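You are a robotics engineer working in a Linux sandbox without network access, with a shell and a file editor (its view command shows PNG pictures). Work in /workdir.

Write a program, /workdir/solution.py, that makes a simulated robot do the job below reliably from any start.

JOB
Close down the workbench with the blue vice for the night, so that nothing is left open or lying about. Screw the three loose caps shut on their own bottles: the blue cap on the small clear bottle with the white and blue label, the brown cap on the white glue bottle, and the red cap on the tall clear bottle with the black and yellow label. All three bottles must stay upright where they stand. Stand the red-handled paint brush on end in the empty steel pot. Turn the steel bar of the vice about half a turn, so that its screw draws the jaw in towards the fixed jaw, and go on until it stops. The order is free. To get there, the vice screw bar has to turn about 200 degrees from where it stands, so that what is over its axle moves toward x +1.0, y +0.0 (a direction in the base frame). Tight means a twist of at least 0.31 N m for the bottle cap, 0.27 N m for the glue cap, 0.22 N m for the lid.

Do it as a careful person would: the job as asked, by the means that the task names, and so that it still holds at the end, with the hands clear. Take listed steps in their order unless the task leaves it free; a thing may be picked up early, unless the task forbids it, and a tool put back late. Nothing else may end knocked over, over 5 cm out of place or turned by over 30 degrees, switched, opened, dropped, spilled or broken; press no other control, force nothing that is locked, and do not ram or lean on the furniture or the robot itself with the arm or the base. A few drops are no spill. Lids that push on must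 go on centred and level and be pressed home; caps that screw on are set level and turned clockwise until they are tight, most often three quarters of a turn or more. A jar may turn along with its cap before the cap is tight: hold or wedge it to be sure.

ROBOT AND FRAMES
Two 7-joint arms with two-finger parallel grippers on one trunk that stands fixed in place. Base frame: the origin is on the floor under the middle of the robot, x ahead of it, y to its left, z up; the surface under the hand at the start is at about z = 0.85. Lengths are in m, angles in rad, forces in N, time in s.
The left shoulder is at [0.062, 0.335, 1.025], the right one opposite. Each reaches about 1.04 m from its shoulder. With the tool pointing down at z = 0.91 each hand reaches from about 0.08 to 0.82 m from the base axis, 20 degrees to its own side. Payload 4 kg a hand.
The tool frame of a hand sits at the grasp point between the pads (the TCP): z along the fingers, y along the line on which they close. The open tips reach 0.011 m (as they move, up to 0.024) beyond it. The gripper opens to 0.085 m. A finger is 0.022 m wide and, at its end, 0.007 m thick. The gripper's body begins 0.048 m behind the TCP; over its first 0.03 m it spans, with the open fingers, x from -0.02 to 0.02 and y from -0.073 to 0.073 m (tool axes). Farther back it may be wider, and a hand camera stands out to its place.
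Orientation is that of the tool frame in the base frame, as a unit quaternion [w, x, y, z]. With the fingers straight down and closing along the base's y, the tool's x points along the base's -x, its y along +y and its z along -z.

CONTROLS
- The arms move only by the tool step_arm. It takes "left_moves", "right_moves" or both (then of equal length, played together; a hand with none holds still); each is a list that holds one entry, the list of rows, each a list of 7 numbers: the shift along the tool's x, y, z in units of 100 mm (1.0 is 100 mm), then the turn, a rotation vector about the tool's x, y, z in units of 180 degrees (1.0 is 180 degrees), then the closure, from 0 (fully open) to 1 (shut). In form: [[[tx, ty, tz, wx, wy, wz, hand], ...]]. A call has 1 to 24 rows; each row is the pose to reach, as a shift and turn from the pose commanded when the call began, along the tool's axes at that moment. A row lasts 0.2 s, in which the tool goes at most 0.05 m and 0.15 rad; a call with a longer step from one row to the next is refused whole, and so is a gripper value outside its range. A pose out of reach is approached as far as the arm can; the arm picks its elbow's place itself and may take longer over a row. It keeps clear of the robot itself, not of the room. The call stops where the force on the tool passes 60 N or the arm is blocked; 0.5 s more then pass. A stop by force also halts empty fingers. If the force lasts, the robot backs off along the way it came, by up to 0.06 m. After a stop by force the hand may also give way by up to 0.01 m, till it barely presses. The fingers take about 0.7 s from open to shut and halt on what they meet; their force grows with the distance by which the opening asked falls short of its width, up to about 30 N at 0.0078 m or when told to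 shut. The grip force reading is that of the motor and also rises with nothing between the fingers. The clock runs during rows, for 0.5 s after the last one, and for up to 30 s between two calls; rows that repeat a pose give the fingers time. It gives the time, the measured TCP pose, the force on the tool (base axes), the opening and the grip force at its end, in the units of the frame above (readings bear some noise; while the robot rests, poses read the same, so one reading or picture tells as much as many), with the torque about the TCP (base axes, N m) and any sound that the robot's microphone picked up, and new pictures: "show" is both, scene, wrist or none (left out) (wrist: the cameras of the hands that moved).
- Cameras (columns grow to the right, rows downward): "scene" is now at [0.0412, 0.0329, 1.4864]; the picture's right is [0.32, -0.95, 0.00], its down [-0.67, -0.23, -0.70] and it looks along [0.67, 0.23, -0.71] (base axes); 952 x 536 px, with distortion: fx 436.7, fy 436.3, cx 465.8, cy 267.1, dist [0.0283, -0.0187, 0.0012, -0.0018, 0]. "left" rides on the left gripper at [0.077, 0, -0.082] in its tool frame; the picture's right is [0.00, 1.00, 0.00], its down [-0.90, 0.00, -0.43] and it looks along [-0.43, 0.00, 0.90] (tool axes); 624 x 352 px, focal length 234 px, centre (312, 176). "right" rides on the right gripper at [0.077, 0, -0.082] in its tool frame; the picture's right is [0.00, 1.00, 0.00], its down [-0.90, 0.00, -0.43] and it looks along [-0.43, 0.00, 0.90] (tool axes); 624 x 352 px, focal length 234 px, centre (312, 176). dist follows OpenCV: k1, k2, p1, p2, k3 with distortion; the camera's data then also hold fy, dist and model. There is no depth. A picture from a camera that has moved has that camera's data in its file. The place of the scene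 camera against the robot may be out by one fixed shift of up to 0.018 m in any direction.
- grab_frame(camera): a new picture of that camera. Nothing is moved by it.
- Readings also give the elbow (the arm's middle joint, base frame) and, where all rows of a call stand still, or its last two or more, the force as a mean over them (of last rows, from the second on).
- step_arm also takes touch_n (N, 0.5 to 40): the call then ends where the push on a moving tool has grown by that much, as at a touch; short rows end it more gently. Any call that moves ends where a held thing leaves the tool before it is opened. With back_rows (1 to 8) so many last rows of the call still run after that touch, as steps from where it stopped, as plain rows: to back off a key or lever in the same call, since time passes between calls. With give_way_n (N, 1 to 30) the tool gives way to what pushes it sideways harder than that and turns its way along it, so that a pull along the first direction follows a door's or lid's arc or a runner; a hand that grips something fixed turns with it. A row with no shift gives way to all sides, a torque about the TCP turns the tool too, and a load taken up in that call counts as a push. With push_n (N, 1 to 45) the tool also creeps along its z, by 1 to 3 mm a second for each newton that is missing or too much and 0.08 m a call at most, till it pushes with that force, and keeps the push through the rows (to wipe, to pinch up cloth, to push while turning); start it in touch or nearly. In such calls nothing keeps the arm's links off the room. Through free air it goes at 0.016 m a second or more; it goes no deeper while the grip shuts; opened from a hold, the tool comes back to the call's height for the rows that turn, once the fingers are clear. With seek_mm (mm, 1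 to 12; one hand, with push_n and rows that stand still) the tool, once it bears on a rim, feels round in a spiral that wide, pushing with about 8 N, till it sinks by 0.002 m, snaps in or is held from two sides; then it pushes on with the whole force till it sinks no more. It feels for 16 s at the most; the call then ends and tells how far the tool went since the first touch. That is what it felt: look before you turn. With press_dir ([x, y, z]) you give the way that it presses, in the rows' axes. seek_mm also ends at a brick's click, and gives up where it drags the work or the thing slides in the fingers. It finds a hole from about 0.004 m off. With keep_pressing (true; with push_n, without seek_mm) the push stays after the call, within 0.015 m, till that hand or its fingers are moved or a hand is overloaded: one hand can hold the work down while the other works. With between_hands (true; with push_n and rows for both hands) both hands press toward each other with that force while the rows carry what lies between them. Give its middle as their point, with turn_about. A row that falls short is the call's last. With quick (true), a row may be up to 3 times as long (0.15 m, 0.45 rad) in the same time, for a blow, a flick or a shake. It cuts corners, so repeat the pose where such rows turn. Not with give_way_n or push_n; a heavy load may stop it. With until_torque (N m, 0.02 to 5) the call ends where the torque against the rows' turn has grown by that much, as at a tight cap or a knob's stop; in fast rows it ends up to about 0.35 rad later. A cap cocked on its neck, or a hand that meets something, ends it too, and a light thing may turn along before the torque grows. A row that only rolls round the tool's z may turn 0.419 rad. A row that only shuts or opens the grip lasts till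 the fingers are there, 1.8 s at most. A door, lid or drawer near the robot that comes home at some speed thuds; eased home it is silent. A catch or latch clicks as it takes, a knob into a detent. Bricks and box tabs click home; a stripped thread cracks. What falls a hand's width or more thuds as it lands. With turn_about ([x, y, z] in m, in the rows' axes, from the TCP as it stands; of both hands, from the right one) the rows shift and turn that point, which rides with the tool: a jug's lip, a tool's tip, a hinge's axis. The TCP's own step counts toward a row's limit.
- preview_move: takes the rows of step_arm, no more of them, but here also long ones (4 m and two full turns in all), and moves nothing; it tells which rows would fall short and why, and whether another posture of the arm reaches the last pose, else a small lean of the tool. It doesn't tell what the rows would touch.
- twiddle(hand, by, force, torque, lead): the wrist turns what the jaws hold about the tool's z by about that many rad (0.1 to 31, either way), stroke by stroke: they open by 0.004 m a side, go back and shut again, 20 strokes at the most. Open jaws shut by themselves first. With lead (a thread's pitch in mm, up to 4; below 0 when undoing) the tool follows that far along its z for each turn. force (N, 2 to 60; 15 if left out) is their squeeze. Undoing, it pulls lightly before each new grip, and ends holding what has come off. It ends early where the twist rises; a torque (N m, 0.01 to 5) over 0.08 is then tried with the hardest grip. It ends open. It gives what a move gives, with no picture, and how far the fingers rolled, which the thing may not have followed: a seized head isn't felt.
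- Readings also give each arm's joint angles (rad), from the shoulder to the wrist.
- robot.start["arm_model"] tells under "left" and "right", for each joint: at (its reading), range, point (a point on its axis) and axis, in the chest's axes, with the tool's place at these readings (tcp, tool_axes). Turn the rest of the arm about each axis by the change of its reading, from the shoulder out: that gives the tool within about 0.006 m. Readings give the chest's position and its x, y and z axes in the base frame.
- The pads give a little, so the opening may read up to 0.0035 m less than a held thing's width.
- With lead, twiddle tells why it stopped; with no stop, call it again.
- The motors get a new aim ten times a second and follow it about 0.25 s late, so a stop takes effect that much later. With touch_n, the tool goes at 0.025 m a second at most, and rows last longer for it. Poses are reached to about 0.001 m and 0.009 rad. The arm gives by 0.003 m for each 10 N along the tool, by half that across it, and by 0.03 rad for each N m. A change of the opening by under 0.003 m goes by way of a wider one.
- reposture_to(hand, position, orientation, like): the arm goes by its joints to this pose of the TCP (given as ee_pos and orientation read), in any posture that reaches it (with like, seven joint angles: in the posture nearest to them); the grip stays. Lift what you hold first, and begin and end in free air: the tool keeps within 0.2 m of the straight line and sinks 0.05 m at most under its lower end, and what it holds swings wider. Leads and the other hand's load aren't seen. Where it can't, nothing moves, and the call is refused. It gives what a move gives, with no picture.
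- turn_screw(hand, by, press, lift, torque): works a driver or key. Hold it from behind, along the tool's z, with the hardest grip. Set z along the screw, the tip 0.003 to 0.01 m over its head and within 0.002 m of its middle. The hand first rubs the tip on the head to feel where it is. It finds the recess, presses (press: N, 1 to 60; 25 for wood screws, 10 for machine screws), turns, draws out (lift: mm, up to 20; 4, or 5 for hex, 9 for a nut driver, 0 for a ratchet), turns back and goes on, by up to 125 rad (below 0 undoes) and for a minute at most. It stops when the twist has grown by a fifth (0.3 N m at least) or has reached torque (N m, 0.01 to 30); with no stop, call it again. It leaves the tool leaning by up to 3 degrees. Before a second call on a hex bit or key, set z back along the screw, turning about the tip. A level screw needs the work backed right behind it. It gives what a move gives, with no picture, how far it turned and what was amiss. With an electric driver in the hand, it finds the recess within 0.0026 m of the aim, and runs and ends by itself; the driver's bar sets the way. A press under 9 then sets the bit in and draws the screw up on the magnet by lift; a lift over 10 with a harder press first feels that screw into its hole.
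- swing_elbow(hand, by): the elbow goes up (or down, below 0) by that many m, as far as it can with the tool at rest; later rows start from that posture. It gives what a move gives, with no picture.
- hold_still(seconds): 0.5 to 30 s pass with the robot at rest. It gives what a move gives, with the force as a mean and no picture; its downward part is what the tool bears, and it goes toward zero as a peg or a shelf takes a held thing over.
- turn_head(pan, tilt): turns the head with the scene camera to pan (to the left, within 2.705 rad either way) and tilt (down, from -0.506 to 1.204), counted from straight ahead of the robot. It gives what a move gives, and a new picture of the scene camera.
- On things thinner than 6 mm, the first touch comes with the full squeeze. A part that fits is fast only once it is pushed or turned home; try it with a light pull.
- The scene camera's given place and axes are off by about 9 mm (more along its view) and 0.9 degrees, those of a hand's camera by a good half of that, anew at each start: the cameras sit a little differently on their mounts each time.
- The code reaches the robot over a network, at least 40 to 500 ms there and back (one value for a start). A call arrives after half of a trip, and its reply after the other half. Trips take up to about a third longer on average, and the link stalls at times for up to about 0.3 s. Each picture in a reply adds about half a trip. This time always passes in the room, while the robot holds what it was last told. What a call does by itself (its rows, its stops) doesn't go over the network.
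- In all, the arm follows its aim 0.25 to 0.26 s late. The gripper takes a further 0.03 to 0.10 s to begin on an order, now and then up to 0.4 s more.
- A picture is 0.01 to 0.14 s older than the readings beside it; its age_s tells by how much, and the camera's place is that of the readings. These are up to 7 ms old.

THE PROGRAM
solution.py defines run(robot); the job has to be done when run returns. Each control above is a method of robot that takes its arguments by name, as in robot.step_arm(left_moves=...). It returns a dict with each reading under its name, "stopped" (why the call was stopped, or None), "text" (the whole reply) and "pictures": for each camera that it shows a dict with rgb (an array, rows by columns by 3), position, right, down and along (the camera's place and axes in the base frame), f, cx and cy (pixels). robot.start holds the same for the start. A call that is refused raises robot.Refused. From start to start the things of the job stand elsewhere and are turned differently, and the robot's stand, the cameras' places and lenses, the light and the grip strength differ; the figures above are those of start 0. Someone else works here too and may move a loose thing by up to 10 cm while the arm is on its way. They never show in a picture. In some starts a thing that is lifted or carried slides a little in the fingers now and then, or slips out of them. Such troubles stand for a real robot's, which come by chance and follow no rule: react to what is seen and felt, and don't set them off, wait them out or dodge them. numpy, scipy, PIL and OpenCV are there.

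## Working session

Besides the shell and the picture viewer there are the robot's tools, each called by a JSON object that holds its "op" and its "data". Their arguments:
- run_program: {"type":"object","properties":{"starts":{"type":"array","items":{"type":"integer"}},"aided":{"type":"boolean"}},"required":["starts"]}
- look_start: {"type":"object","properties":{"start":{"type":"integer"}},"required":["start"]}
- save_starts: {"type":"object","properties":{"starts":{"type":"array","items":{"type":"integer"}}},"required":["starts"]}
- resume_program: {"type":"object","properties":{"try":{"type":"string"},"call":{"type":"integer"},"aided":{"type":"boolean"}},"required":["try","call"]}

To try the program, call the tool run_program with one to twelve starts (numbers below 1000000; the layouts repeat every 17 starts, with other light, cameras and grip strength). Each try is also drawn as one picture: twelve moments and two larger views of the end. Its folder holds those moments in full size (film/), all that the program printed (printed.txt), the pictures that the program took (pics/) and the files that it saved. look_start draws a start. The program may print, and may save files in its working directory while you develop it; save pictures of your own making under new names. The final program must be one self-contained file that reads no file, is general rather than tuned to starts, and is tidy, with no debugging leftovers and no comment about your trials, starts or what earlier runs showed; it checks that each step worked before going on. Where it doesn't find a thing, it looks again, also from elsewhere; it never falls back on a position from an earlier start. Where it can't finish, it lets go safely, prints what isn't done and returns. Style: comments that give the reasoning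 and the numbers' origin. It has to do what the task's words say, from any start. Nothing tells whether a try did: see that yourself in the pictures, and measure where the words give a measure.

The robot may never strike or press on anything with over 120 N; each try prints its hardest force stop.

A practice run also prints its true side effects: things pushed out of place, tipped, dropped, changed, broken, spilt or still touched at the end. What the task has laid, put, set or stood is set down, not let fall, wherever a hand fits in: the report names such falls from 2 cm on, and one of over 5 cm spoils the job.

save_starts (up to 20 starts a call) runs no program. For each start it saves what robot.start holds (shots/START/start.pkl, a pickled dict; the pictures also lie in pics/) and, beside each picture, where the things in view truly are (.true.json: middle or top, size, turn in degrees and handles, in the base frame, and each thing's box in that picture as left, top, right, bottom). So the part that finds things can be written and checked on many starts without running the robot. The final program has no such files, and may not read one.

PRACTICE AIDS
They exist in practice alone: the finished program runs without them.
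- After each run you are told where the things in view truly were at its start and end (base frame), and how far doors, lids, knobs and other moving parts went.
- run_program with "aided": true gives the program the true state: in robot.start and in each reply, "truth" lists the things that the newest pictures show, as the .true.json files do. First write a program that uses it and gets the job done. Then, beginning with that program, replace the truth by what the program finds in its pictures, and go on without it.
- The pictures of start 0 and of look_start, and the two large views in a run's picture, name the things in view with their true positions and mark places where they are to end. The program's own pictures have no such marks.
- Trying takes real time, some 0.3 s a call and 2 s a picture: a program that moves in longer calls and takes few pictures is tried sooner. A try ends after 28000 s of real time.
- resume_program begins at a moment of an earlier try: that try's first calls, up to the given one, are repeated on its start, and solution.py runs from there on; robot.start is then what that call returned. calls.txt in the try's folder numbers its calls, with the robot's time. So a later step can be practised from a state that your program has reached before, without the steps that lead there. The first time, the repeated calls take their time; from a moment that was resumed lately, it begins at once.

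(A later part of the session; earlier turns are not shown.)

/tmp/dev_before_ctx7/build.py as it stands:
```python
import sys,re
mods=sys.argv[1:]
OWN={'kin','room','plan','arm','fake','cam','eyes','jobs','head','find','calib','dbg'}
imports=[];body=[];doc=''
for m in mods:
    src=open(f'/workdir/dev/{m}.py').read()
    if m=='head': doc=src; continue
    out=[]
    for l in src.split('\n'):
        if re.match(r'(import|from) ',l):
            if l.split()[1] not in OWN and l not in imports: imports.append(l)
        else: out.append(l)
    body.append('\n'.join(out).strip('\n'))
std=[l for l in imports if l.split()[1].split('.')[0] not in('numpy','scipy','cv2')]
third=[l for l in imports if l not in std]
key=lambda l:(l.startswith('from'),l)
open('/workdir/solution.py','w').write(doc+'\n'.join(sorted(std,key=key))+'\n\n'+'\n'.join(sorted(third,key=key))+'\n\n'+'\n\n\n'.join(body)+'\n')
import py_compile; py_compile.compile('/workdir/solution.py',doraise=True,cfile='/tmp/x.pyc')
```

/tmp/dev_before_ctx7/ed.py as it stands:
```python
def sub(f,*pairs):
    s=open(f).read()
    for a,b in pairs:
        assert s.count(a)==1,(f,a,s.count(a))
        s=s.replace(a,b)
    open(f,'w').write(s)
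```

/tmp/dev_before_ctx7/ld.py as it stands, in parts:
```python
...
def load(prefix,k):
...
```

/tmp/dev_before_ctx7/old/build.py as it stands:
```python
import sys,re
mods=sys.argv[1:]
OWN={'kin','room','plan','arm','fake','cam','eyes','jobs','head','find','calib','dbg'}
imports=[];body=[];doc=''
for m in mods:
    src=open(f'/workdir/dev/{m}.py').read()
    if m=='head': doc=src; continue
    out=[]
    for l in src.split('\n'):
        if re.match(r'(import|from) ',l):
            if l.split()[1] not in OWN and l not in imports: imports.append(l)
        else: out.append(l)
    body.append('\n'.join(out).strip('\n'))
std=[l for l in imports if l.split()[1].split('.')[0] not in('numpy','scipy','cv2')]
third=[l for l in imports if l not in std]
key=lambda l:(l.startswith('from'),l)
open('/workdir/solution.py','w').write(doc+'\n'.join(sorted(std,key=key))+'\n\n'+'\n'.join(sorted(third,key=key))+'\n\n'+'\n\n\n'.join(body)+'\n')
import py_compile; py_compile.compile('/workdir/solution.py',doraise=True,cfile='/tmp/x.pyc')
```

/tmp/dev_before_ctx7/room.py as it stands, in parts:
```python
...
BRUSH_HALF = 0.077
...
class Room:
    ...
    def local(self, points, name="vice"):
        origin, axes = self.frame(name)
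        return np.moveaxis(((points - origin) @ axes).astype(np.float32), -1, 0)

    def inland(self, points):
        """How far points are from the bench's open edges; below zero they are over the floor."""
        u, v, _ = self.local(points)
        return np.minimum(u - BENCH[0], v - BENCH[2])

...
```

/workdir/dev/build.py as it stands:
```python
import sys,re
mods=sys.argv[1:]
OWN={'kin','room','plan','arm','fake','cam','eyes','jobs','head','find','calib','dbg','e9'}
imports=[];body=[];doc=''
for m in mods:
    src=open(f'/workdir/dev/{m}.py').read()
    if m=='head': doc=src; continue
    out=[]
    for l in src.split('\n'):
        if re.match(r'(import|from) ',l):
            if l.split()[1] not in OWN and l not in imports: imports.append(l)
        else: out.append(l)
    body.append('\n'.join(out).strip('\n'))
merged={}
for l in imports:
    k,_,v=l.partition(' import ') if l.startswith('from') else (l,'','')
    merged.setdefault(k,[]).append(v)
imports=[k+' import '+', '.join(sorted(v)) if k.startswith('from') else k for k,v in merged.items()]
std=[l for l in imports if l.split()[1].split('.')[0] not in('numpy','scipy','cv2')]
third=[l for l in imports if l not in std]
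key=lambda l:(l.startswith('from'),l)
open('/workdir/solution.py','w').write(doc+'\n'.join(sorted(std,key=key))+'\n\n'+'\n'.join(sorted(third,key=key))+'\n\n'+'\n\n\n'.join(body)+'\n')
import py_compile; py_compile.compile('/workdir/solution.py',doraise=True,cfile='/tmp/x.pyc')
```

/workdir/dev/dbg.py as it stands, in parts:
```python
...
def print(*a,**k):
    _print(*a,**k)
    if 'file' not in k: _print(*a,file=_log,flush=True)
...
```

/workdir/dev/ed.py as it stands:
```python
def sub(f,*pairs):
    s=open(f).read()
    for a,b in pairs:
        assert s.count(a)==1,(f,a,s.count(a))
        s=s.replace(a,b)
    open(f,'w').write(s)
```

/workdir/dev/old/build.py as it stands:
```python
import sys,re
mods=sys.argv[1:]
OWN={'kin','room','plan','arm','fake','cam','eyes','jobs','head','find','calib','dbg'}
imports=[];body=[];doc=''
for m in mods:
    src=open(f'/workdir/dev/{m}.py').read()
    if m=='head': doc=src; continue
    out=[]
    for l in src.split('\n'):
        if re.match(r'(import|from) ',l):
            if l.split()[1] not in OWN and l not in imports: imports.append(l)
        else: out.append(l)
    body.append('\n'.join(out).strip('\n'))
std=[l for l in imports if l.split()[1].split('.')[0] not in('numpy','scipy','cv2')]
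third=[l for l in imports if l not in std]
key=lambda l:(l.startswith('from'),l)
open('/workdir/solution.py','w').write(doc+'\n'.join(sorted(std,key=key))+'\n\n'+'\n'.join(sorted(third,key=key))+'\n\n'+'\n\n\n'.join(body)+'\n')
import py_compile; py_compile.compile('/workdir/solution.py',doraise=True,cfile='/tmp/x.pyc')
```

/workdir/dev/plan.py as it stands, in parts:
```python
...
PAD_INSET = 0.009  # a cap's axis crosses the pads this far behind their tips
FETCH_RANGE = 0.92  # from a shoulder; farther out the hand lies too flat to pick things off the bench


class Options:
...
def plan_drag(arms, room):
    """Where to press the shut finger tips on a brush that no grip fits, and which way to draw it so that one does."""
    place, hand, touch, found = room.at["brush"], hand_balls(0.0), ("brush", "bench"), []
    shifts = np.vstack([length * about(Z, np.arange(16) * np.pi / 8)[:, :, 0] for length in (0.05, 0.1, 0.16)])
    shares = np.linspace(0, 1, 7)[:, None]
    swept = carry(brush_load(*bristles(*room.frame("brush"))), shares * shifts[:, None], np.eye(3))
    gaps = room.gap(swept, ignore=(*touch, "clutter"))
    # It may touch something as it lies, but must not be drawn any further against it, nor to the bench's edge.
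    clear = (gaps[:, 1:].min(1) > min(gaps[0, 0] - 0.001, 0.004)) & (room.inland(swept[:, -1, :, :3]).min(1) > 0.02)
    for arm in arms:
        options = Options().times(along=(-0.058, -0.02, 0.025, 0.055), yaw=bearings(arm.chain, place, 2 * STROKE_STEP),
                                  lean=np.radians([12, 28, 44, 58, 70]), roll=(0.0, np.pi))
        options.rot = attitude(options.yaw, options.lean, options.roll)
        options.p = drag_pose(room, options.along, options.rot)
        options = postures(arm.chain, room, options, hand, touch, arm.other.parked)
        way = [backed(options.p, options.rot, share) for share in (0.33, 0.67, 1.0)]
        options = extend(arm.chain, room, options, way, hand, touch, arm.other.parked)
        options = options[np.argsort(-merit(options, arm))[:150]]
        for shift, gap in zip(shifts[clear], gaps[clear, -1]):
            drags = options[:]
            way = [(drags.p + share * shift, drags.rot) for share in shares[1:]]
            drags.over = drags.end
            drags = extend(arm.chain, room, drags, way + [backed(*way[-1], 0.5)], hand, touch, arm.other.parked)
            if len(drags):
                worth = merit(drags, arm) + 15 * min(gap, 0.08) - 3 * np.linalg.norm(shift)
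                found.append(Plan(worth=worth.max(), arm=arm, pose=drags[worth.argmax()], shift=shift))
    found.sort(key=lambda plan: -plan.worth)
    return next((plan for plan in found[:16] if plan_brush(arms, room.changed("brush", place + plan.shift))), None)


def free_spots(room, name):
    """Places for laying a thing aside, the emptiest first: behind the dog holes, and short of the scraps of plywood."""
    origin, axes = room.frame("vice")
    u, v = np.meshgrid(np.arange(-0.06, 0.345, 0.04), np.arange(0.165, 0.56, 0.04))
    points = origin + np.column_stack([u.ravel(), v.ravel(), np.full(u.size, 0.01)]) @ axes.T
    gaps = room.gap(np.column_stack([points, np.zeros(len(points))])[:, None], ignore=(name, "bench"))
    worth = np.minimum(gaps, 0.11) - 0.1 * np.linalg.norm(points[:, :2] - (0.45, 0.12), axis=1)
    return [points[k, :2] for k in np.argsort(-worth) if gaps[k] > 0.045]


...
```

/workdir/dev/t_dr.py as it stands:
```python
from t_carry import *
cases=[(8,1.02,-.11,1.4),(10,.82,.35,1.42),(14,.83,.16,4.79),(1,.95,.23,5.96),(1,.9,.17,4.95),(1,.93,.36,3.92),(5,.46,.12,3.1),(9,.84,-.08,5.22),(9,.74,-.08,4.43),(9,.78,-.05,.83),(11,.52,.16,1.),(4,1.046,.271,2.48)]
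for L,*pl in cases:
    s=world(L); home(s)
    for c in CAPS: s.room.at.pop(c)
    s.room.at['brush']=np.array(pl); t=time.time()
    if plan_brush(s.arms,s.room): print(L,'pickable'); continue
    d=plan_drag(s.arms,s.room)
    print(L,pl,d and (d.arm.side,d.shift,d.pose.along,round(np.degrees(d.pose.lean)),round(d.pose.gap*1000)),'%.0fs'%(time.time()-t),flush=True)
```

```bash
cd /workdir/dev; cat jobs.py
```

```text
from functools import partial
from eyes import *

# ------------------------------------------------------------------ the work

PITCH = 0.004  # of the caps' threads
FREE_TURN = np.radians(215)  # a cap needs three quarters of a turn, and starts to bite some 30 degrees before
TWIST_MARGIN = 0.17  # over what counts as tight: six times the noise of the torque reading
EMPTY = 0.006  # fingers that are shut further hold nothing
MOVED = 0.008  # a plan's clearances still hold for a thing that is found this near
TRIES = 12


class Moved(Trouble):
    """A thing is somewhere else than planned; what the hands hold is still good."""


class Work:
    """The five jobs.

    Each begins from whatever an earlier attempt has left. It tells how it ended, or raises Trouble when it must stop.
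    """

    def __init__(self, robot):
        self.room = Room()
        self.body = Body(robot, self.room)
        self.arms = self.body.arms
        self.eyes = Eyes(self.body)
        self.bar_turned = 0.0

    # Steps that the jobs share

    def holding(self, name):
        return next((arm for arm in self.arms if arm.holds == name), None)

    def sight(self, arm, name):
        """Looks at a thing from close by: it may have been moved while the arm was on its way."""
        place, lie = self.room.at[name], self.room.lie.get(name, UPRIGHT)
        if not self.eyes.pinpoint(arm, name):
            raise Moved(f"the {name} is no longer where it was")
        change = self.room.at[name] - place
        turned = np.abs(wrap(change[2:])).sum() + np.linalg.norm((self.room.lie.get(name, lie) - lie)[:, 2])
        if np.linalg.norm(change[:2]) > MOVED or turned > 0.15:
            raise Moved(f"the {name} is not quite as it was seen before")

    def take(self, arm, name, *widths):
        """Shuts the fingers on a thing of about that width, or between those. The pads give by up to 3.5 mm."""
        opening = arm.opening
        arm.grip(0.0)
        if not widths[0] - 0.0055 < arm.width < widths[-1] + 0.004:
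            arm.grip(opening)
            raise Trouble(f"the fingers did not shut properly on the {name}")
        arm.holds, arm.release = name, opening

    def check_grip(self, arm):
        if arm.width < EMPTY:
            raise Trouble(f"the {arm.holds} has slipped out of the fingers")

    def carry_to(self, arm, goal):
        self.check_grip(arm)
        arm.travel(goal)
        self.check_grip(arm)

    def lower(self, arm, p, rot, force=4):
        """Goes straight down to 3 mm over p, then on until it bears; tells how high over p that was."""
        if not arm.go((p + 0.012 * Z, rot), (p + 0.003 * Z, rot), touch_n=force):
            arm.trim(p + 0.003 * Z, rot)
            arm.go((p - 0.006 * Z, rot), step=0.002, touch_n=force)
        self.check_grip(arm)
        return arm.p[2] - p[2]

    def stand_clear(self):
        """Lets go of what stands by itself and backs out, the upper hand first. A loose load is kept."""
        for arm in sorted(self.arms, key=lambda arm: -arm.p[2]):
            if arm.holds and (not len(arm.load) or arm.width < EMPTY):
                arm.let_go()
            arm.back_out()
        for arm in sorted(self.arms, key=lambda arm: -arm.p[2]):
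            if not arm.holds:
                arm.park()

    def empty_hands(self):
        self.stand_clear()
        for arm in self.arms:
            if arm.holds == "brush":
                self.lay_brush(arm)
            elif arm.holds:
                self.lay_cap(arm)

    # Caps

    def fetch_cap(self, arm, name, pick):
        cap = CAPS[name]
        arm.grip(2 * cap.radius + CAP_PLAY)
        arm.travel(pick.end)
        for share in (0.35, 0.0):
            self.sight(arm, name)
            rim, axes = self.room.cap_frame(name, pick.plain)
            pick.rot = axes @ attitude(pick.yaw, pick.lean, pick.roll)
            pick.p = cap_pose(cap, rim, pick.rot, pick.lean, axes[:, 2])
            arm.retreat = [backed(pick.p, pick.rot)]
            arm.approach(backed(pick.p, pick.rot, share), within=0.0005 + 0.004 * share)
        widths = (cap.height, np.hypot(cap.height, 2 * cap.radius)) if pick.plain else (2 * cap.radius,)
        self.take(arm, name, *widths)
        arm.source = Plan(place=self.room.at.pop(name), lie=self.room.lie[name], pose=pick)
        middle = (rim + cap.height / 2 * axes[:, 2] - arm.p) @ arm.rot
        arm.load = [(*middle, cap.radius + 0.003)]
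        arm.retreat.insert(0, (pick.p + 0.008 * Z, pick.rot))
        arm.back_out()
        self.check_grip(arm)

    def lay_cap(self, arm, onward=None):
        """Sets the held cap down on a free spot, or else where it came from."""
        name = arm.holds
        lay = plan_lay(arm, self.room, name, arm.source.pose, onward) or arm.source
        self.carry_to(arm, lay.pose.end)
        arm.retreat = [backed(lay.pose.p, lay.pose.rot)]
        if self.lower(arm, lay.pose.p, lay.pose.rot) > 0.014:  # no cap can have slid that far and still be held
            raise Trouble(f"the {name} met something above the bench")
        arm.let_go()
        self.eyes.enter(name, lay.place, lay.lie)
        self.stand_clear()

    def ready_cap(self, name):
        """Plans the two grips on a bottle and, unless its cap sits on it already, gets that in hand.

        A cap that is tipped over, or lies too near something for the lean that its bottle calls for, is
        first picked up in some other way and laid down again. Which end is up shows only once it stands.
        """
        cap, loose, onward = BOTTLES[name].cap, name not in self.room.turned, None
        for _ in range(5):
            turner = self.holding(cap)
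            if turner:
                upright = turner.source.lie[2, 2] > 0.5
                plan = upright and plan_bottle(self.arms, self.room, name, turner=turner, grip=turner.source.pose)
                if plan:
                    return plan
                self.lay_cap(turner, onward)
            upright = not loose or self.room.lie[cap][2, 2] > 0.5
            if upright:
                plan = plan_bottle(self.arms, self.room, name, fetch=loose)
                if plan:
                    break
                onward = loose and plan_bottle(self.arms, self.room, name)
                if not onward:
                    raise Hopeless(f"no pair of grips reaches the {name} and its cap")
            move = plan_move(self.arms, self.room, cap, onward)
            if not move and not upright:
                move = plan_move(self.arms, self.room, cap, plain=True)
            if not move:
                raise Hopeless(f"the {cap} cannot be reached")
            self.fetch_cap(move.arm, cap, move.pick)
        else:
            raise Trouble(f"the {cap} cannot be taken in a way that suits its bottle")
        if loose:
            turner = plan.turner
            picks = pick_options(turner, self.room, cap, [plan.turn.lean], plan.holder.balls)
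            picks = picks[picks.roll == plan.turn.roll]
            if not len(picks):
                raise Trouble(f"the other arm is in the way of the {cap}")
            worth = merit(picks, turner) - 0.08 * travel(picks.end, plan.turn.end)
            worth -= exposure(turner.chain, self.room, picks.end, plan.turn.end)
            self.fetch_cap(turner, cap, picks[worth.argmax()])
        return plan

    def hold_bottle(self, arm, name, hold):
        """The bench's friction takes a third of the twist at most, so the other hand holds the bottle."""
        bottle = BOTTLES[name]
        arm.grip(FULL_OPEN)
        arm.travel(hold.end)
        self.sight(arm, name)
        p = hold_pose(bottle, self.room.at[name], hold.rot, hold.height, hold.inset)
        arm.retreat = [(p - (bottle.radius + 0.05) * hold.rot[:, 2], hold.rot)]
        arm.approach((p - (bottle.radius + 0.012) * hold.rot[:, 2], hold.rot), within=0.001)
        arm.approach((p, hold.rot))
        self.take(arm, name, 2 * bottle.radius)

    def seat_cap(self, arm, name, rot):
        """Lowers the held cap over the neck; gives the place of its rim's middle there."""
        bottle = BOTTLES[name]
        sink, top = CAPS[bottle.cap].sink, np.append(self.room.at[name], BENCH_Z + bottle.top)
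        self.check_grip(arm)
        rim = self.eyes.held_cap(arm)
        if rim is None:
            raise Trouble(f"the {bottle.cap} is not properly in the fingers")
        p = top - rot @ rim
        arm.retreat = [(p + 0.005 * Z, rot), waiting(p + 0.005 * Z, rot)]
        arm.go((p + 0.012 * Z, rot), touch_n=6)
        arm.approach((p + 0.002 * Z, rot), within=0.0003)
        down = (p - (sink + 0.005) * Z, rot)
        arm.go(down, step=0.002, touch_n=5)
        touched = arm.p[2]
        if p[2] - touched < sink - 0.003:
            # The neck has about 1 mm of play. A cap that seems well over it may only rub, and gets another
            # push; one that stays up rests on the rim, and is felt into place.
            if p[2] - touched > 0.004:
                arm.go(down, step=0.002, touch_n=4)
            if p[2] - arm.p[2] < sink - 0.002:
                arm.rest(4, push_n=8, seek_mm=5, press_dir=(-Z @ arm.rot).tolist())
            arm.shift(0.0004 * (arm.force - 2 * Z))  # the two arms together give 0.4 mm a newton: ease off
        if max(p[2], touched) - arm.p[2] < sink - 0.004 or arm.width < 0.02:
            raise Trouble(f"the {bottle.cap} did not go over the neck")
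        # The thread holds the cap from now on. Its axis has been seen and felt, each to about 1.5 mm.
        arm.load, self.room.turned[name] = (), 0.0
        felt = arm.p + arm.rot @ rim
        return np.append(top[:2] + 0.5 * np.clip(felt - top, -0.003, 0.003)[:2], felt[2])

    def screw_cap(self, plan, name, centre):
        """Clockwise strokes about the upright through centre, until the twist is well over what is asked; gives it."""
        arm, bottle, start = plan.turner, BOTTLES[name], plan.turn
        cap = CAPS[bottle.cap]
        seat = centre[2] + PITCH * self.room.turned[name] / (2 * np.pi)
        done, firm = 0.0, 0.0

        def arc(angle, lead=0.0):
            count = int(abs(angle) / ROW_TURN) + 1
            return [(centre + about(Z, a) @ (arm.p - centre) + lead * a / (2 * np.pi) * Z, about(Z, a) @ arm.rot)
                    for a in angle * np.arange(1, count + 1) / count]

        while self.room.turned[name] < 3 * np.pi:
            rim = np.append(centre[:2], seat - PITCH * self.room.turned[name] / (2 * np.pi))
            p = cap_pose(cap, rim, start.rot, start.lean)
            over = p + (cap.sink + 0.005) * Z
            if not arm.holds:
                arm.retreat = [(over, start.rot), waiting(over, start.rot)]
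                arm.trim(p, start.rot, within=0.0008)
                self.take(arm, bottle.cap, 2 * cap.radius)
                done = 0.0
            # Small steps once the cap bites: its twist grows by 0.02 N m a degree, and a stop comes late.
            twist = arm.twist(centre)
            quick = FREE_TURN - self.room.turned[name] if twist < 0.12 else 0.0
            angle = min(max(quick, np.radians(3.5 if twist > bottle.tight else 6)), plan.stroke - done)
            before = arm.rot
            arm.play(arc(-angle, PITCH), **({"until_torque": 0.3} if angle > 0.2 else {}))
            gained = -rotvec(arm.rot @ before.T)[2]
            done += max(gained, 0.02)
            self.room.turned[name] += gained
            over = arm.p + (cap.sink + 0.005) * Z
            arm.retreat = [(over, arm.rot), backed(over, arm.rot)]
            twist = arm.twist(centre)
            # Weak fingers slide on the cap before the margin is reached, at a twist that stays as it is.
            firm = firm + angle if twist > bottle.tight + 0.06 else 0.0
            if twist > bottle.tight + TWIST_MARGIN or firm > 0.45:
                if self.room.turned[name] < np.pi:
                    raise Trouble(f"the {bottle.cap} jams after {np.degrees(self.room.turned[name]):.0f} degrees")
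                return twist
            if done > plan.stroke - 0.03:
                arm.let_go()
                arm.play(arc(rotvec(start.rot @ arm.rot.T)[2]))
        raise Trouble(f"the {bottle.cap} does not get tight")

    def close_bottle(self, name):
        bottle = BOTTLES[name]
        cap = CAPS[bottle.cap]
        self.eyes.require(name)
        if not self.holding(bottle.cap):
            # After a mishap the cap may be on the neck or off it, whatever was meant.
            if not self.eyes.knows(bottle.cap) and self.eyes.capped(name):
                self.room.turned.setdefault(name, 0.0)
                self.room.at.pop(bottle.cap, None)
            else:
                self.eyes.require(bottle.cap)
                self.room.turned.pop(name, None)
        plan = self.ready_cap(name)
        turner = plan.turner
        if turner.holds:
            self.carry_to(turner, plan.turn.end)
        else:
            turner.grip(2 * cap.radius + CAP_PLAY)
            turner.travel(plan.turn.end)
        self.sight(turner, name)
        self.hold_bottle(plan.holder, name, plan.hold)
        # The grip may have drawn the bottle aside a little. That shows best from above, if the cap is not in the way.
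        self.eyes.confirm(name, self.eyes.look(turner.side), span=0.004)
        if turner.holds:
            centre = self.seat_cap(turner, name, plan.turn.rot)
        else:
            sunk = cap.sink + PITCH * min(self.room.turned[name] / (2 * np.pi), 0.75)
            centre = np.append(self.room.at[name], BENCH_Z + bottle.top - sunk)
            p = cap_pose(cap, centre, plan.turn.rot, plan.turn.lean)
            turner.retreat = [(p + 0.02 * Z, plan.turn.rot), waiting(p + 0.02 * Z, plan.turn.rot)]
            turner.approach(turner.retreat[0], (p, plan.turn.rot))
        twist = self.screw_cap(plan, name, centre)
        for arm in (turner, plan.holder):
            arm.let_go()
            arm.back_out()
        if not self.eyes.capped(name):
            raise Trouble(f"the {bottle.cap} does not sit right on the {name}")
        return f"tight at {twist:.2f} N m after {np.degrees(self.room.turned[name]):.0f} degrees"

    # The vice

    def push_bar(self, arm, rot, first):
        """Pushes the bar's end that stands at angle first on its way; tells whether the screw stopped it."""
        begin = min(first + 0.25, BAR_SWEEP[0] + 0.1)
        arm.go(bar_pose(self.room, rot, begin, 0.13 - bar_track(begin)[1]))
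        arm.retreat = [(arm.p, arm.rot)]
        arm.approach(bar_pose(self.room, rot, begin), within=0.001)
        # 14 N at 55 mm is 0.8 N m: far more than the screw's friction, and a gentle end at its stop.
        way = [bar_pose(self.room, rot, angle) for angle in np.arange(begin - 0.15, BAR_SWEEP[1] - 0.1, -0.15)]
        arm.retreat = []
        stopped = arm.play(way, touch_n=14)
        arm.shift(0.02 * Z + 0.004 * self.room.frame("vice")[1][:, 0])
        arm.go(bar_pose(self.room, rot, np.pi / 2, 0.07))
        return bool(stopped)

    def close_vice(self):
        self.eyes.require("vice")
        for arm, option in plan_vice(self.arms, self.room)[:5]:
            if Way(arm.chain, self.room, arm.q, option.q, hand_balls(0.0), arm.other.balls).find() is not None:
                break
        else:
            raise Hopeless("the vice's bar cannot be reached")
        arm.travel(option.q)
        angle = self.eyes.bar_angle(arm)
        arm.grip(0.0)
        for _ in range(4):
            # The two ends look alike: take the one that is in the sweep, well before its end.
            first = (angle - BAR_SWEEP[1] - 0.2) % np.pi + BAR_SWEEP[1] + 0.2
            stopped = self.push_bar(arm, option.rot, first)
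            angle = self.eyes.bar_angle(arm)
            gain = (first - angle + 0.15) % np.pi - 0.15
            if not stopped and gain < first - BAR_SWEEP[1] - 2.8:
                gain += np.pi  # a whole sweep is a little more than half a turn
            self.bar_turned += gain
            # The stop is due after about 200 degrees. One that comes sooner must hold against a second push.
            if stopped and self.bar_turned > np.radians(150 if gain < 0.1 else 190):
                return f"at its stop after {np.degrees(self.bar_turned):.0f} degrees"
        raise Trouble(f"the bar has turned {np.degrees(self.bar_turned):.0f} degrees without coming to its stop")

    # The brush

    def fetch_brush(self, arm, pick):
        arm.grip(brush_opening(pick.grip, pick.skew))
        arm.travel(pick.end)
        for share in (0.4, 0.0):
            self.sight(arm, "brush")
            pick.p, pick.rot = brush_pose(self.room.at["brush"], pick.grip, pick.skew, pick.lean, pick.roll)
            arm.retreat = [backed(pick.p, pick.rot, 1.2)]
            arm.approach(backed(pick.p, pick.rot, share), within=0.0007 + 0.004 * share)
        self.take(arm, "brush", BRUSH_GRIPS[pick.grip, 1])
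        arm.source = Plan(place=self.room.at.pop("brush") + (0, 0, pick.skew), pose=pick, grasp=brush_grasp(pick))
        arm.load = brush_load(*bristles(*arm.source.grasp))
        arm.retreat.insert(0, (pick.p + 0.015 * Z, pick.rot))
        arm.back_out()

    def brush_as_held(self, arm):
        """Sees how the brush sits in the fingers; gives its bristles' end and its direction in tool axes."""
        self.check_grip(arm)
        grasp = self.eyes.held_brush(arm)
        if grasp is None:
            raise Trouble("the brush is not properly in the fingers")
        arm.source.grasp, arm.load = grasp, brush_load(*bristles(*grasp))
        return bristles(*grasp)

    def lay_brush(self, arm):
        """Lays the held brush on a free spot, or else where it came from."""
        lay = plan_lay_brush(arm, self.room, arm.source.pose) or arm.source
        self.carry_to(arm, lay.pose.end)
        arm.retreat = [backed(lay.pose.p, lay.pose.rot, 1.2)]
        # A brush that hangs in the fingers touches early; the bench then turns it flat again.
        self.lower(arm, lay.pose.p, lay.pose.rot, force=12)
        arm.let_go()
        self.eyes.enter("brush", lay.place)
        self.stand_clear()

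    def drag_brush(self):
        """Draws the brush out of a place where it cannot be gripped."""
        plan = plan_drag(self.arms, self.room)
        if plan is None:
            raise Hopeless("the brush cannot be reached")
        arm, rot = plan.arm, plan.pose.rot
        arm.travel(plan.pose.over)
        self.sight(arm, "brush")
        arm.grip(0.0)
        p = drag_pose(self.room, plan.pose.along, rot)
        arm.retreat = [backed(p, rot)]
        arm.approach((p + 0.005 * Z, rot), within=0.001)
        if not arm.go((p - 0.008 * Z, rot), step=0.002, touch_n=2):
            raise Trouble("the fingers did not come down on the brush")
        # The pads hold it better than the bench does, so a light push takes it along.
        stopped = arm.shift(plan.shift, step=0.008, push_n=4, press_dir=(-Z @ arm.rot).tolist())
        arm.retreat = [(arm.p + 0.012 * Z, rot), backed(arm.p, rot, 0.5)]
        self.eyes.enter("brush", self.room.at["brush"] + plan.shift)
        self.stand_clear()
        if stopped or not self.eyes.confirm("brush", self.eyes.look()):
            raise Trouble("the brush did not come along with the fingers")

    def stand_brush(self):
        self.eyes.require("pot")
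        arm = self.holding("brush")
        if arm is None and not self.eyes.knows("brush") and self.eyes.potted():
            self.room.brush_in_pot = True
            return "it is found standing there"
        for _ in range(3):
            if arm is None:
                self.eyes.require("brush")
                plan = plan_brush(self.arms, self.room)
                if plan is None:
                    self.drag_brush()
                    continue
                arm = plan.arm
                self.fetch_brush(arm, plan.pick)
            stands = pot_options(arm, self.room, *self.brush_as_held(arm), arm.other.balls)
            if len(stands):
                break
            self.lay_brush(arm)
            arm = None
        else:
            raise Trouble("no grip on the brush reaches the pot")
        stand = safest(arm, self.room, stands)
        self.carry_to(arm, stand.end)
        self.sight(arm, "pot")
        tip, along = self.brush_as_held(arm)
        rot = turn(np.cross(stand.rot @ along, -Z)) @ stand.rot
        p = np.append(self.room.at["pot"], BENCH_Z + 0.003) - rot @ tip
        arm.retreat = [(p + (POT_HEIGHT + 0.035) * Z, rot)]
        arm.go(arm.retreat[0])
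        arm.approach((p + (POT_HEIGHT + 0.008) * Z, rot), within=0.001)
        if self.lower(arm, p, rot, force=3) > 0.015:
            raise Trouble("the brush met the pot's rim")
        arm.let_go()
        arm.retreat = [(arm.p - 0.04 * rot[:, 2], rot), (arm.p - 0.07 * rot[:, 2] + 0.03 * Z, rot)]
        self.room.brush_in_pot = True
        arm.back_out()
        if not self.eyes.potted():
            self.room.brush_in_pot = False
            raise Trouble("the brush does not stand in the pot")
        return "it stands on end"

    # The order of things

    def attempt(self, label, job):
        """Tries a job until it is done; tells whether it is."""
        keep = False
        for _ in range(TRIES):
            try:
                self.stand_clear() if keep else self.empty_hands()
                self.eyes.glance()
                print(f"Done {label}: {job()}.")
                return True
            except (Trouble, ValueError, LookupError) as trouble:  # the latter two: nothing was left to choose from
                print(f"While {label}: {trouble}.")
                keep = isinstance(trouble, Moved)
                for arm in [] if keep else self.arms:
                    arm.shunned.append(arm.goal)
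                if isinstance(trouble, Hopeless):
                    break
        return False

    def finish(self):
        """Leaves the hands empty and clear. A load that cannot be taken to a free spot is set down right below."""
        for _ in range(3):
            with suppress(Trouble):
                self.empty_hands()
                return
        for arm in self.arms:
            with suppress(Trouble):
                if arm.holds and self.room.inland(arm.p) > 0.03:
                    arm.retreat = [(arm.p, arm.rot)]
                    arm.shift((BENCH_Z - arm.p[2]) * Z, touch_n=3)
                    arm.let_go()
                arm.back_out()
            if arm.holds:
                print(f"The {arm.side} hand has found no place for the {arm.holds}.")


def run(robot):
    work = Work(robot)
    # The brush comes after the caps: standing in its pot it would be in the arms' way.
    jobs = {f"closing the {name}": partial(work.close_bottle, name) for name in reversed(BOTTLES)}
    jobs.update({"standing the brush in the pot": work.stand_brush, "closing the vice": work.close_vice})
    try:
        work.eyes.survey()
        for _ in range(2):  # what fails gets a second round, when the others are out of its way
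            jobs = {label: job for label, job in jobs.items() if not work.attempt(label, job)}
    except Trouble as trouble:
        print(f"Cannot begin: {trouble}.")
    work.finish()
    print("Not done: " + ", ".join(jobs) + "." if jobs else "All five jobs are done.")
```

```bash
cd /workdir/dev; cat t_carry.py | head -40; python3 - <<'E'
import json,glob,numpy as np
f=sorted(glob.glob('/workdir/shots/*/pics/*scene.true.json'))
print(len(f)); d=json.load(open(f[0])); print(type(d)); print(json.dumps(d)[:1500])
E
```

```text
"""Offline: the brush's carry in each of the 17 layouts."""
from ld import *
import json,sys,time
np.set_printoptions(precision=2,suppress=True,linewidth=170)
def world(layout):
    d=next(d for d in sorted(glob.glob('/workdir/runs/0[12]*'),reverse=True) if d[-3:].isdigit() and int(d.split('start')[1])%17==layout and len(glob.glob(d+'/v*.pkl'))>30 and d.split('/')[-1][:3] in('018','020','021','022','023','028'))
    pre=d.split('/')[-1]
    s=next(s for s in (load(pre,k) for k in range(10,30)) if s.tag=='glance')
    return s
def home(s):
    for a in s.arms: a.q=a.home.copy(); a.p,a.rot=a.chain.forward(a.q)[:2]; a.width=FULL_OPEN; a.load=(); a.holds=None
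def path(chain,qs):
    return np.vstack([chain.forward(a+np.linspace(0,1,12)[:,None]*(b-a))[0] for a,b in zip(qs,qs[1:])])
def carries(s,show=True,tag=''):
    """Plans the brush job; gives the carries' paths."""
    room=s.room; out=[]
    for _ in range(2):
        home(s); t=time.time(); plan=plan_brush(s.arms,room)
        if plan is None: return None
        arm,pick=plan.arm,plan.pick; b=room.at.pop('brush')
        tip,along=bristles(*brush_grasp(pick)); arm.q=pick.end; arm.width=.02; arm.load=brush_load(tip,along)
        st=pot_options(arm,room,tip,along,arm.other.balls); lay=None
        if len(st): goal=safest(arm,room,st)
        else:
            lay=plan_lay_brush(arm,room,pick)
            if lay is None: return None
            goal=lay.pose
        way=Way(arm.chain,room,arm.q,goal.end,arm.hand,arm.other.balls).find()
        if way is None: return None
        qs=np.vstack([arm.q,way]); P=path(arm.chain,qs); out.append(P)
        if show: print(tag,arm.side[0],'brush',b,*(('LAY',lay.place) if lay else ('pot',room.at['pot'])),'grip',pick.grip,'lean',round(np.degrees(pick.lean)),'roll %d gaps %d %d'%(pick.roll,pick.gap*1000,goal.gap*1000),'legs',len(way),'T %.0f'%travel(qs[1:],qs[:-1]).sum(),'len %.2f'%np.linalg.norm(np.diff(P,axis=0),axis=1).sum(),'z %.2f'%(P[:,2].max()-.85),'x %.2f'%P[:,0].max(),'inl %.2f'%room.inland(P).min(),'expo %.2f'%exposure(arm.chain,room,qs[:-1],qs[1:]).sum(),'%.0fs'%(time.time()-t),flush=True)
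        if not lay: return out
        room.at['brush']=lay.place
if __name__=='__main__':
  for L in map(int,sys.argv[1:]) if sys.argv[1:] else range(17):
    s=world(L)
    for c in CAPS: s.room.at.pop(c)
    if carries(s,tag=L) is None: print(L,'FAILED')
37
<class 'dict'>
{"time_s": 0.0, "things": [{"name": "alcohol bottle", "centre": [0.608, 0.326, 0.924], "size": [0.058, 0.058, 0.148], "yaw": -96.0, "tilt": 0, "foot_top_z": [0.85, 0.998], "box": [401, 210, 436, 282]}, {"name": "round glue bottle", "centre": [0.333, 0.087, 0.914], "size": [0.052, 0.052, 0.128], "yaw": 128.0, "tilt": 0, "foot_top_z": [0.85, 0.978], "box": [482, 386, 523, 456]}, {"name": "sugar soap bottle", "centre": [0.878, 0.257, 0.971], "size": [0.076, 0.076, 0.243], "yaw": -116.0, "tilt": 0, "foot_top_z": [0.85, 1.093], "box": [476, 99, 512, 207]}, {"name": "paint brush", "centre": [0.568, -0.082, 0.856], "size": [0.154, 0.036, 0.012], "yaw": -150.0, "tilt": 0, "foot_top_z": [0.85, 0.862], "handles": [[0.607, -0.06, 0.855]], "box": [608, 303, 658, 381]}, {"name": "brush pot", "centre": [0.887, -0.064, 0.89], "size": [0.06, 0.06, 0.08], "yaw": 179.0, "tilt": 0, "foot_top_z": [0.85, 0.93], "box": [618, 188, 658, 235]}, {"name": "vice screw bar", "centre": [0.38, -0.199, 0.896], "handles": [[0.38, -0.2, 0.896]], "moves": "turns", "axis": [0.0, -1.0, 0.0], "pivot": [0.38, -0.182, 0.896], "now": 200.0, "shut_open": [0.0, 200.0], "box": [716, 395, 741, 531]}, {"name": "vice jaw", "centre": [0.38, -0.124, 0.92], "moves": "slides", "axis": [0.0, -1.0, 0.0], "now": 0.0033, "shut_open": [0.0, 0.08], "box": [568, 364, 720, 486]}, {"name": "wood stain tin", "centre": [0.45, 0.375, 0.909], "size": [0.108, 0.108, 0.118], "yaw": -10.0, "tilt": 0, "foot_top_z": [0.85, 0.968], "box": [313,
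```

```bash
cd /workdir/dev; python3 - <<'E'
import json,glob,numpy as np,collections
rows=collections.defaultdict(list)
for f in sorted(glob.glob('/workdir/shots/*/pics/*scene.true.json')):
    d=json.load(open(f)); T={t['name']:t for t in d['things']}
    if 'vice screw bar' not in T: continue
    b=T['vice screw bar']; v=-np.array(b['axis'])[:2]; u=np.array([v[1],-v[0]]); o=np.array(b['centre'][:2])
    for t in d['things']:
        c=np.array(t['centre'][:2])-o
        rows[t['name']].append((c@u,c@v,*t.get('size',[0,0,0])))
for n,r in rows.items():
    r=np.array(r); print('%-22s n=%2d u %.2f..%.2f v %.2f..%.2f size %s'%(n,len(r),r[:,0].min(),r[:,0].max(),r[:,1].min(),r[:,1].max(),r[:,2:].max(0)))
E
ls /workdir/runs/034_start112 | head -30; cat /workdir/runs/034_start112/printed.txt | head -60
```

```text
alcohol bottle         n=37 u 0.12..0.37 v 0.27..0.61 size [0.058 0.058 0.148]
round glue bottle      n=37 u -0.11..0.30 v 0.25..0.59 size [0.052 0.052 0.128]
sugar soap bottle      n=37 u 0.22..0.57 v 0.29..0.62 size [0.076 0.076 0.243]
paint brush            n=37 u 0.12..0.48 v 0.12..0.29 size [0.154 0.036 0.012]
brush pot              n=37 u 0.24..0.58 v 0.11..0.46 size [0.06 0.06 0.08]
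vice screw bar         n=37 u 0.00..0.00 v 0.00..0.00 size [0. 0. 0.]
vice jaw               n=37 u -0.00..0.00 v 0.07..0.08 size [0. 0. 0.]
wood stain tin         n=34 u 0.07..0.07 v 0.57..0.57 size [0.108 0.108 0.118]
glue cap               n=31 u 0.00..0.23 v 0.27..0.36 size [0.03  0.03  0.016]
foam model stand       n=13 u 1.18..1.19 v -1.31..-1.31 size [0.489 0.26  0.286]
bottle cap             n=19 u 0.09..0.28 v 0.27..0.31 size [0.03  0.03  0.016]
lid                    n=16 u 0.18..0.37 v 0.27..0.59 size [0.066 0.066 0.051]
calls.txt
film
film.png
log.txt
pics
printed.txt
solution.py
v000.pkl
v001.pkl
v002.pkl
v003.pkl
v004.pkl
v005.pkl
v006.pkl
v007.pkl
v008.pkl
v009.pkl
v010.pkl
v011.pkl
v012.pkl
v013.pkl
v014.pkl
v015.pkl
v016.pkl
v017.pkl
v018.pkl
v019.pkl
v020.pkl
v021.pkl
v022.pkl
-0.058 12 ok | planned (array([0.046, 0.019, 0.   ]), 8) true [ 0.0394  0.0142 -0.0359]
0.025 58 ok | planned (array([ 0.019, -0.046,  0.   ]), 54) true [ 0.0187 -0.0475  0.0036]
0.055 44 ok | planned (array([0.  , 0.05, 0.  ]), -13) true [-0.0004  0.0512  0.0157]
-0.058 58 ok | planned (array([ 0.019, -0.046,  0.   ]), 53) true [ 0.0181 -0.047   0.0157]
0.025 12 the brush cannot be reached | planned None true [-0.0008 -0.0006  0.0052]
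0.055 70 ok | planned (array([0.035, 0.035, 0.   ]), 30) true [ 0.0312  0.0334 -0.0122]
-0.02 70 ok | planned (array([0.05, 0.  , 0.  ]), 31) true [0.0486 0.0006 0.02  ]
0.055 28 the brush cannot be reached | planned None true [-0.0009 -0.0009  0.0063]
0.025 44 ok | planned (array([-0.05,  0.  ,  0.  ]), -9) true [-0.0519  0.0001 -0.0111]
-0.058 44 ok | planned (array([-0.019, -0.046,  0.   ]), 10) true [-0.0167 -0.0432  0.078 ]
```

```bash
cd /workdir/dev; export OMP_NUM_THREADS=1; python3 - <<'E'
from ed import sub
sub('plan.py',
("""    clear = (gaps[:, 1:].min(1) > min(gaps[0, 0] - 0.001, 0.004)) & (room.inland(swept[:, -1, :, :3]).min(1) > 0.02)
""","""    clear = (gaps[:, 1:].min(1) > min(gaps[0, 0] - 0.001, 0.004)) & (room.inland(swept[:, -1, :, :3]).min(1) > 0.02)
    farthest = room.local(swept[..., :3])[0].max(-1)
    clear &= farthest[:, -1] < np.maximum(farthest[:, 0] + 0.001, BARE_BENCH)
"""),
("""FETCH_RANGE = 0.92  # from a shoulder; farther out the hand lies too flat to pick things off the bench
""","""FETCH_RANGE = 0.92  # from a shoulder; farther out the hand lies too flat to pick things off the bench
BARE_BENCH = 0.42  # along the bench from the vice; beyond that lie flat scraps of plywood, which must not be pushed
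"""),
("""    u, v = np.meshgrid(np.arange(-0.06, 0.345, 0.04), np.arange(0.165, 0.56, 0.04))""",
 """    u, v = np.meshgrid(np.arange(-0.06, BARE_BENCH - BRUSH_HALF, 0.04), np.arange(0.165, 0.56, 0.04))"""),
("behind the dog holes, and short of the scraps of plywood.","on the bare bench behind the dog holes."),
)
E
python3 -c "
import numpy as np; print(np.arange(-0.06,0.345,0.04), np.arange(-0.06,0.42-0.077,0.04))"; timeout 560 python3 t_dr.py
```

```text
[-0.06 -0.02  0.02  0.06  0.1   0.14  0.18  0.22  0.26  0.3   0.34] [-0.06 -0.02  0.02  0.06  0.1   0.14  0.18  0.22  0.26  0.3   0.34]
8 [1.02, -0.11, 1.4] None 0s
10 [0.82, 0.35, 1.42] ('left', array([-0.06, -0.15,  0.  ]), np.float64(-0.058), 28, 40) 4s
14 [0.83, 0.16, 4.79] ('right', array([-0.04, -0.09,  0.  ]), np.float64(0.025), 44, 33) 4s
1 [0.95, 0.23, 5.96] ('left', array([-0.07, -0.07,  0.  ]), np.float64(0.025), 58, 20) 2s
1 [0.9, 0.17, 4.95] ('left', array([-0.02, -0.05,  0.  ]), np.float64(0.025), 28, 40) 4s
1 [0.93, 0.36, 3.92] None 0s
5 [0.46, 0.12, 3.1] ('right', array([-0.04,  0.09,  0.  ]), np.float64(-0.058), 12, 16) 6s
9 [0.84, -0.08, 5.22] None 1s
9 [0.74, -0.08, 4.43] ('right', array([-0.09,  0.04,  0.  ]), np.float64(0.055), 44, 30) 4s
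9 [0.78, -0.05, 0.83] ('left', array([-0.16,  0.  ,  0.  ]), np.float64(0.025), 44, 18) 5s
11 [0.52, 0.16, 1.0] ('right', array([ 0.15, -0.06,  0.  ]), np.float64(0.025), 58, 25) 4s
4 [1.046, 0.271, 2.48] ('left', array([-0.15, -0.06,  0.  ]), np.float64(-0.02), 70, 6) 3s
```

```bash
cd /workdir/dev; python3 build.py head kin room plan arm cam find eyes jobs; cp ../solution.py final_v3.py; awk 'length>120' ../solution.py; python3 unused.py; grep -n -i "truth\|pickle\|open(" ../solution.py; wc -l ../solution.py
```

```text
def run
[]
2339 ../solution.py
```

{"op": "run_program", "data": {"starts": [212]}}

```text
start 212: the program ran to its end; ended at 674 s after 398 calls; force stops 0; side effects: none; picture: runs/035_start212/film.png
truly, at the start (base frame, m): alcohol bottle middle [0.758, -0.164, 0.924], turned 91.0 degrees; round glue bottle middle [0.406, 0.161, 0.914], turned 127.0 degrees; sugar soap bottle middle [0.904, 0.148, 0.971], turned -174.0 degrees; paint brush middle [0.519, -0.113, 0.856], turned -110.0 degrees; brush pot middle [0.957, -0.138, 0.89], turned -64.0 degrees; vice screw bar middle [0.305, -0.091, 0.896], turned to 200.0 degrees (shut 0.0, open 200.0); vice jaw middle [0.358, -0.038, 0.92], slid to 0.0033 (shut 0.0, open 0.08); glue cap middle [0.555, 0.039, 0.858], turned -135.0 degrees
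truly, at the end (base frame, m): alcohol bottle middle [0.758, -0.164, 0.924], turned 91.0 degrees; round glue bottle middle [0.405, 0.161, 0.914], turned 127.0 degrees; sugar soap bottle middle [0.906, 0.149, 0.971], turned -174.0 degrees; paint brush middle [0.969, -0.149, 0.924], turned 136.0 degrees; brush pot middle [0.957, -0.138, 0.89], turned -64.0 degrees; vice screw bar middle [0.307, -0.088, 0.896], turned to -0.0 degrees (shut 0.0, open 200.0); glue cap middle [0.405, 0.161, 0.974], turned -106.0 degrees
truly, parts that move: vice screw bar turns from 0 (shut) to 200 (open) degrees: 200 at the start, -0 to 200 on the way, -0 at the end; vice jaw slides from 0 (shut) to 80 (open) mm: 3.3 at the start, -0 to 3.3 on the way, -0 at the end; left side bench drawer slides from 0 (shut) to 385 (open) mm: 0 at the start, 0 to 0 on the way, 0 at the end
While closing the glue bottle: the right arm was stopped on its way: stopped (right hand): the held thing left the tool; the commanded pose is now the measured one.
While closing the glue bottle: the brown cap is not quite as it was seen before.
Done closing the glue bottle: tight at 0.49 N m after 266 degrees.
Done closing the small bottle: tight at 0.49 N m after 267 degrees.
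Done closing the tall bottle: tight at 0.40 N m after 268 degrees.
Done standing the brush in the pot: it stands on end.
Done closing the vice: at its stop after 200 degrees.
All five jobs are done.
```

View /workdir/runs/035_start212/film.png

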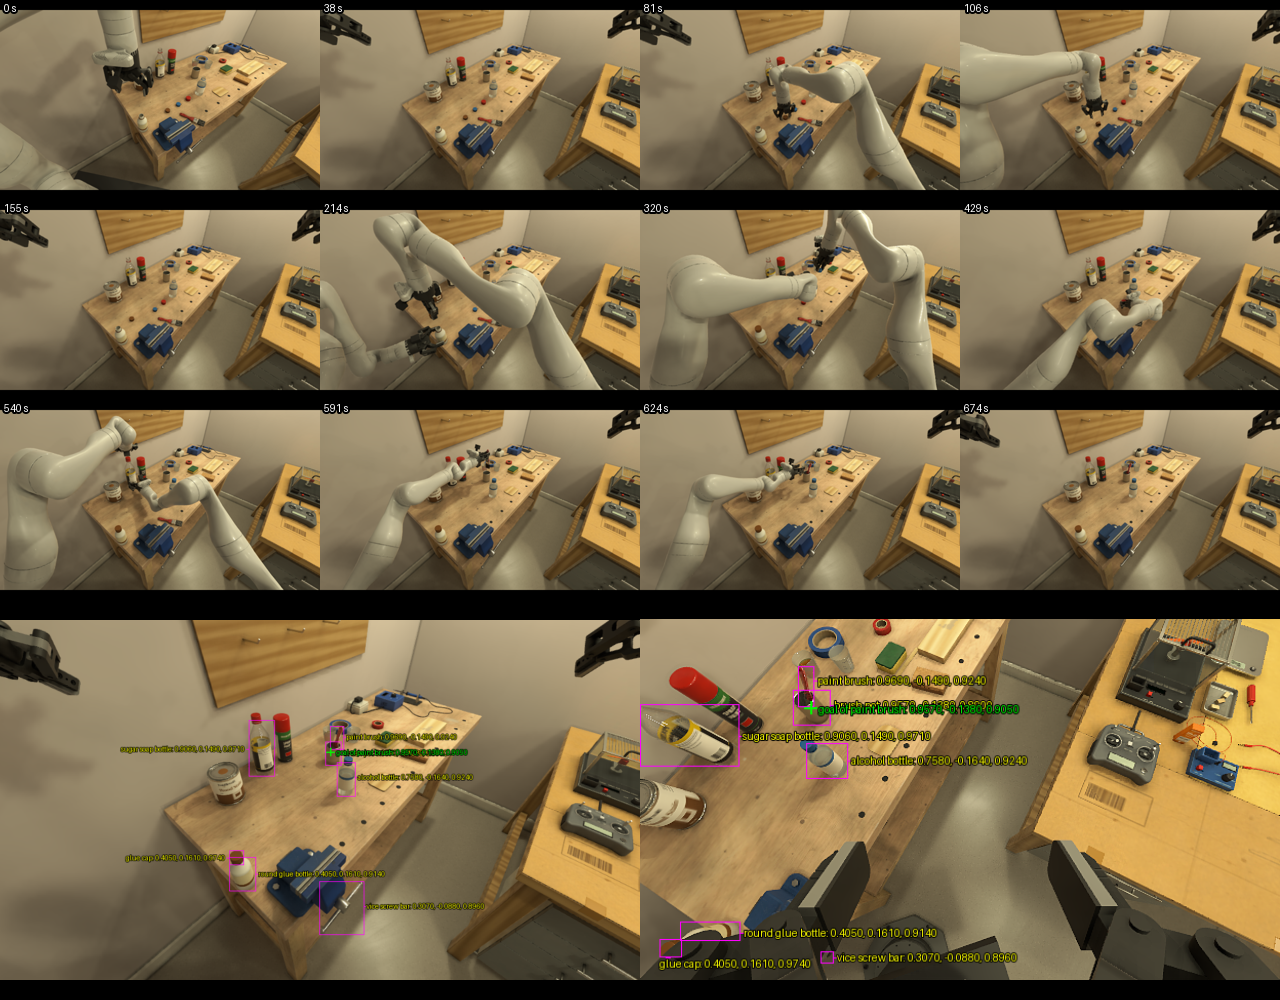

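```bash
cd /workdir/dev; cat ends.py; python3 ends.py 031 032; ls -d ../runs/03*
```

```text
"""ends.py RUNPREFIX: the bench in the last film frame of each try -> dev/v.jpg"""
import sys,glob,cv2,numpy as np
ims=[]
for d in sorted(sum((glob.glob(f'/workdir/runs/{p}*') for p in sys.argv[1:]),[])):
    im=cv2.imread(sorted(glob.glob(d+'/film/*.png'))[-1]); h,w=im.shape[:2]
    im=cv2.resize(im[int(.08*h):int(.9*h),int(.2*w):int(.72*w)],(560,500),interpolation=cv2.INTER_CUBIC)
    cv2.putText(im,d.split('/')[-1],(4,18),0,.6,(0,255,0),2); ims.append(im)
c=min(3,len(ims)); ims+=[0*ims[0]]*(-len(ims)%c)
cv2.imwrite('/workdir/dev/v.jpg',np.vstack([np.hstack(ims[i:i+c]) for i in range(0,len(ims),c)]),[1,93])
../runs/030_start204
../runs/031_start205
../runs/032_start206
../runs/032_start207
../runs/032_start208
../runs/032_start209
../runs/032_start210
../runs/032_start211
../runs/033_start208
../runs/034_start112
../runs/035_start212
```

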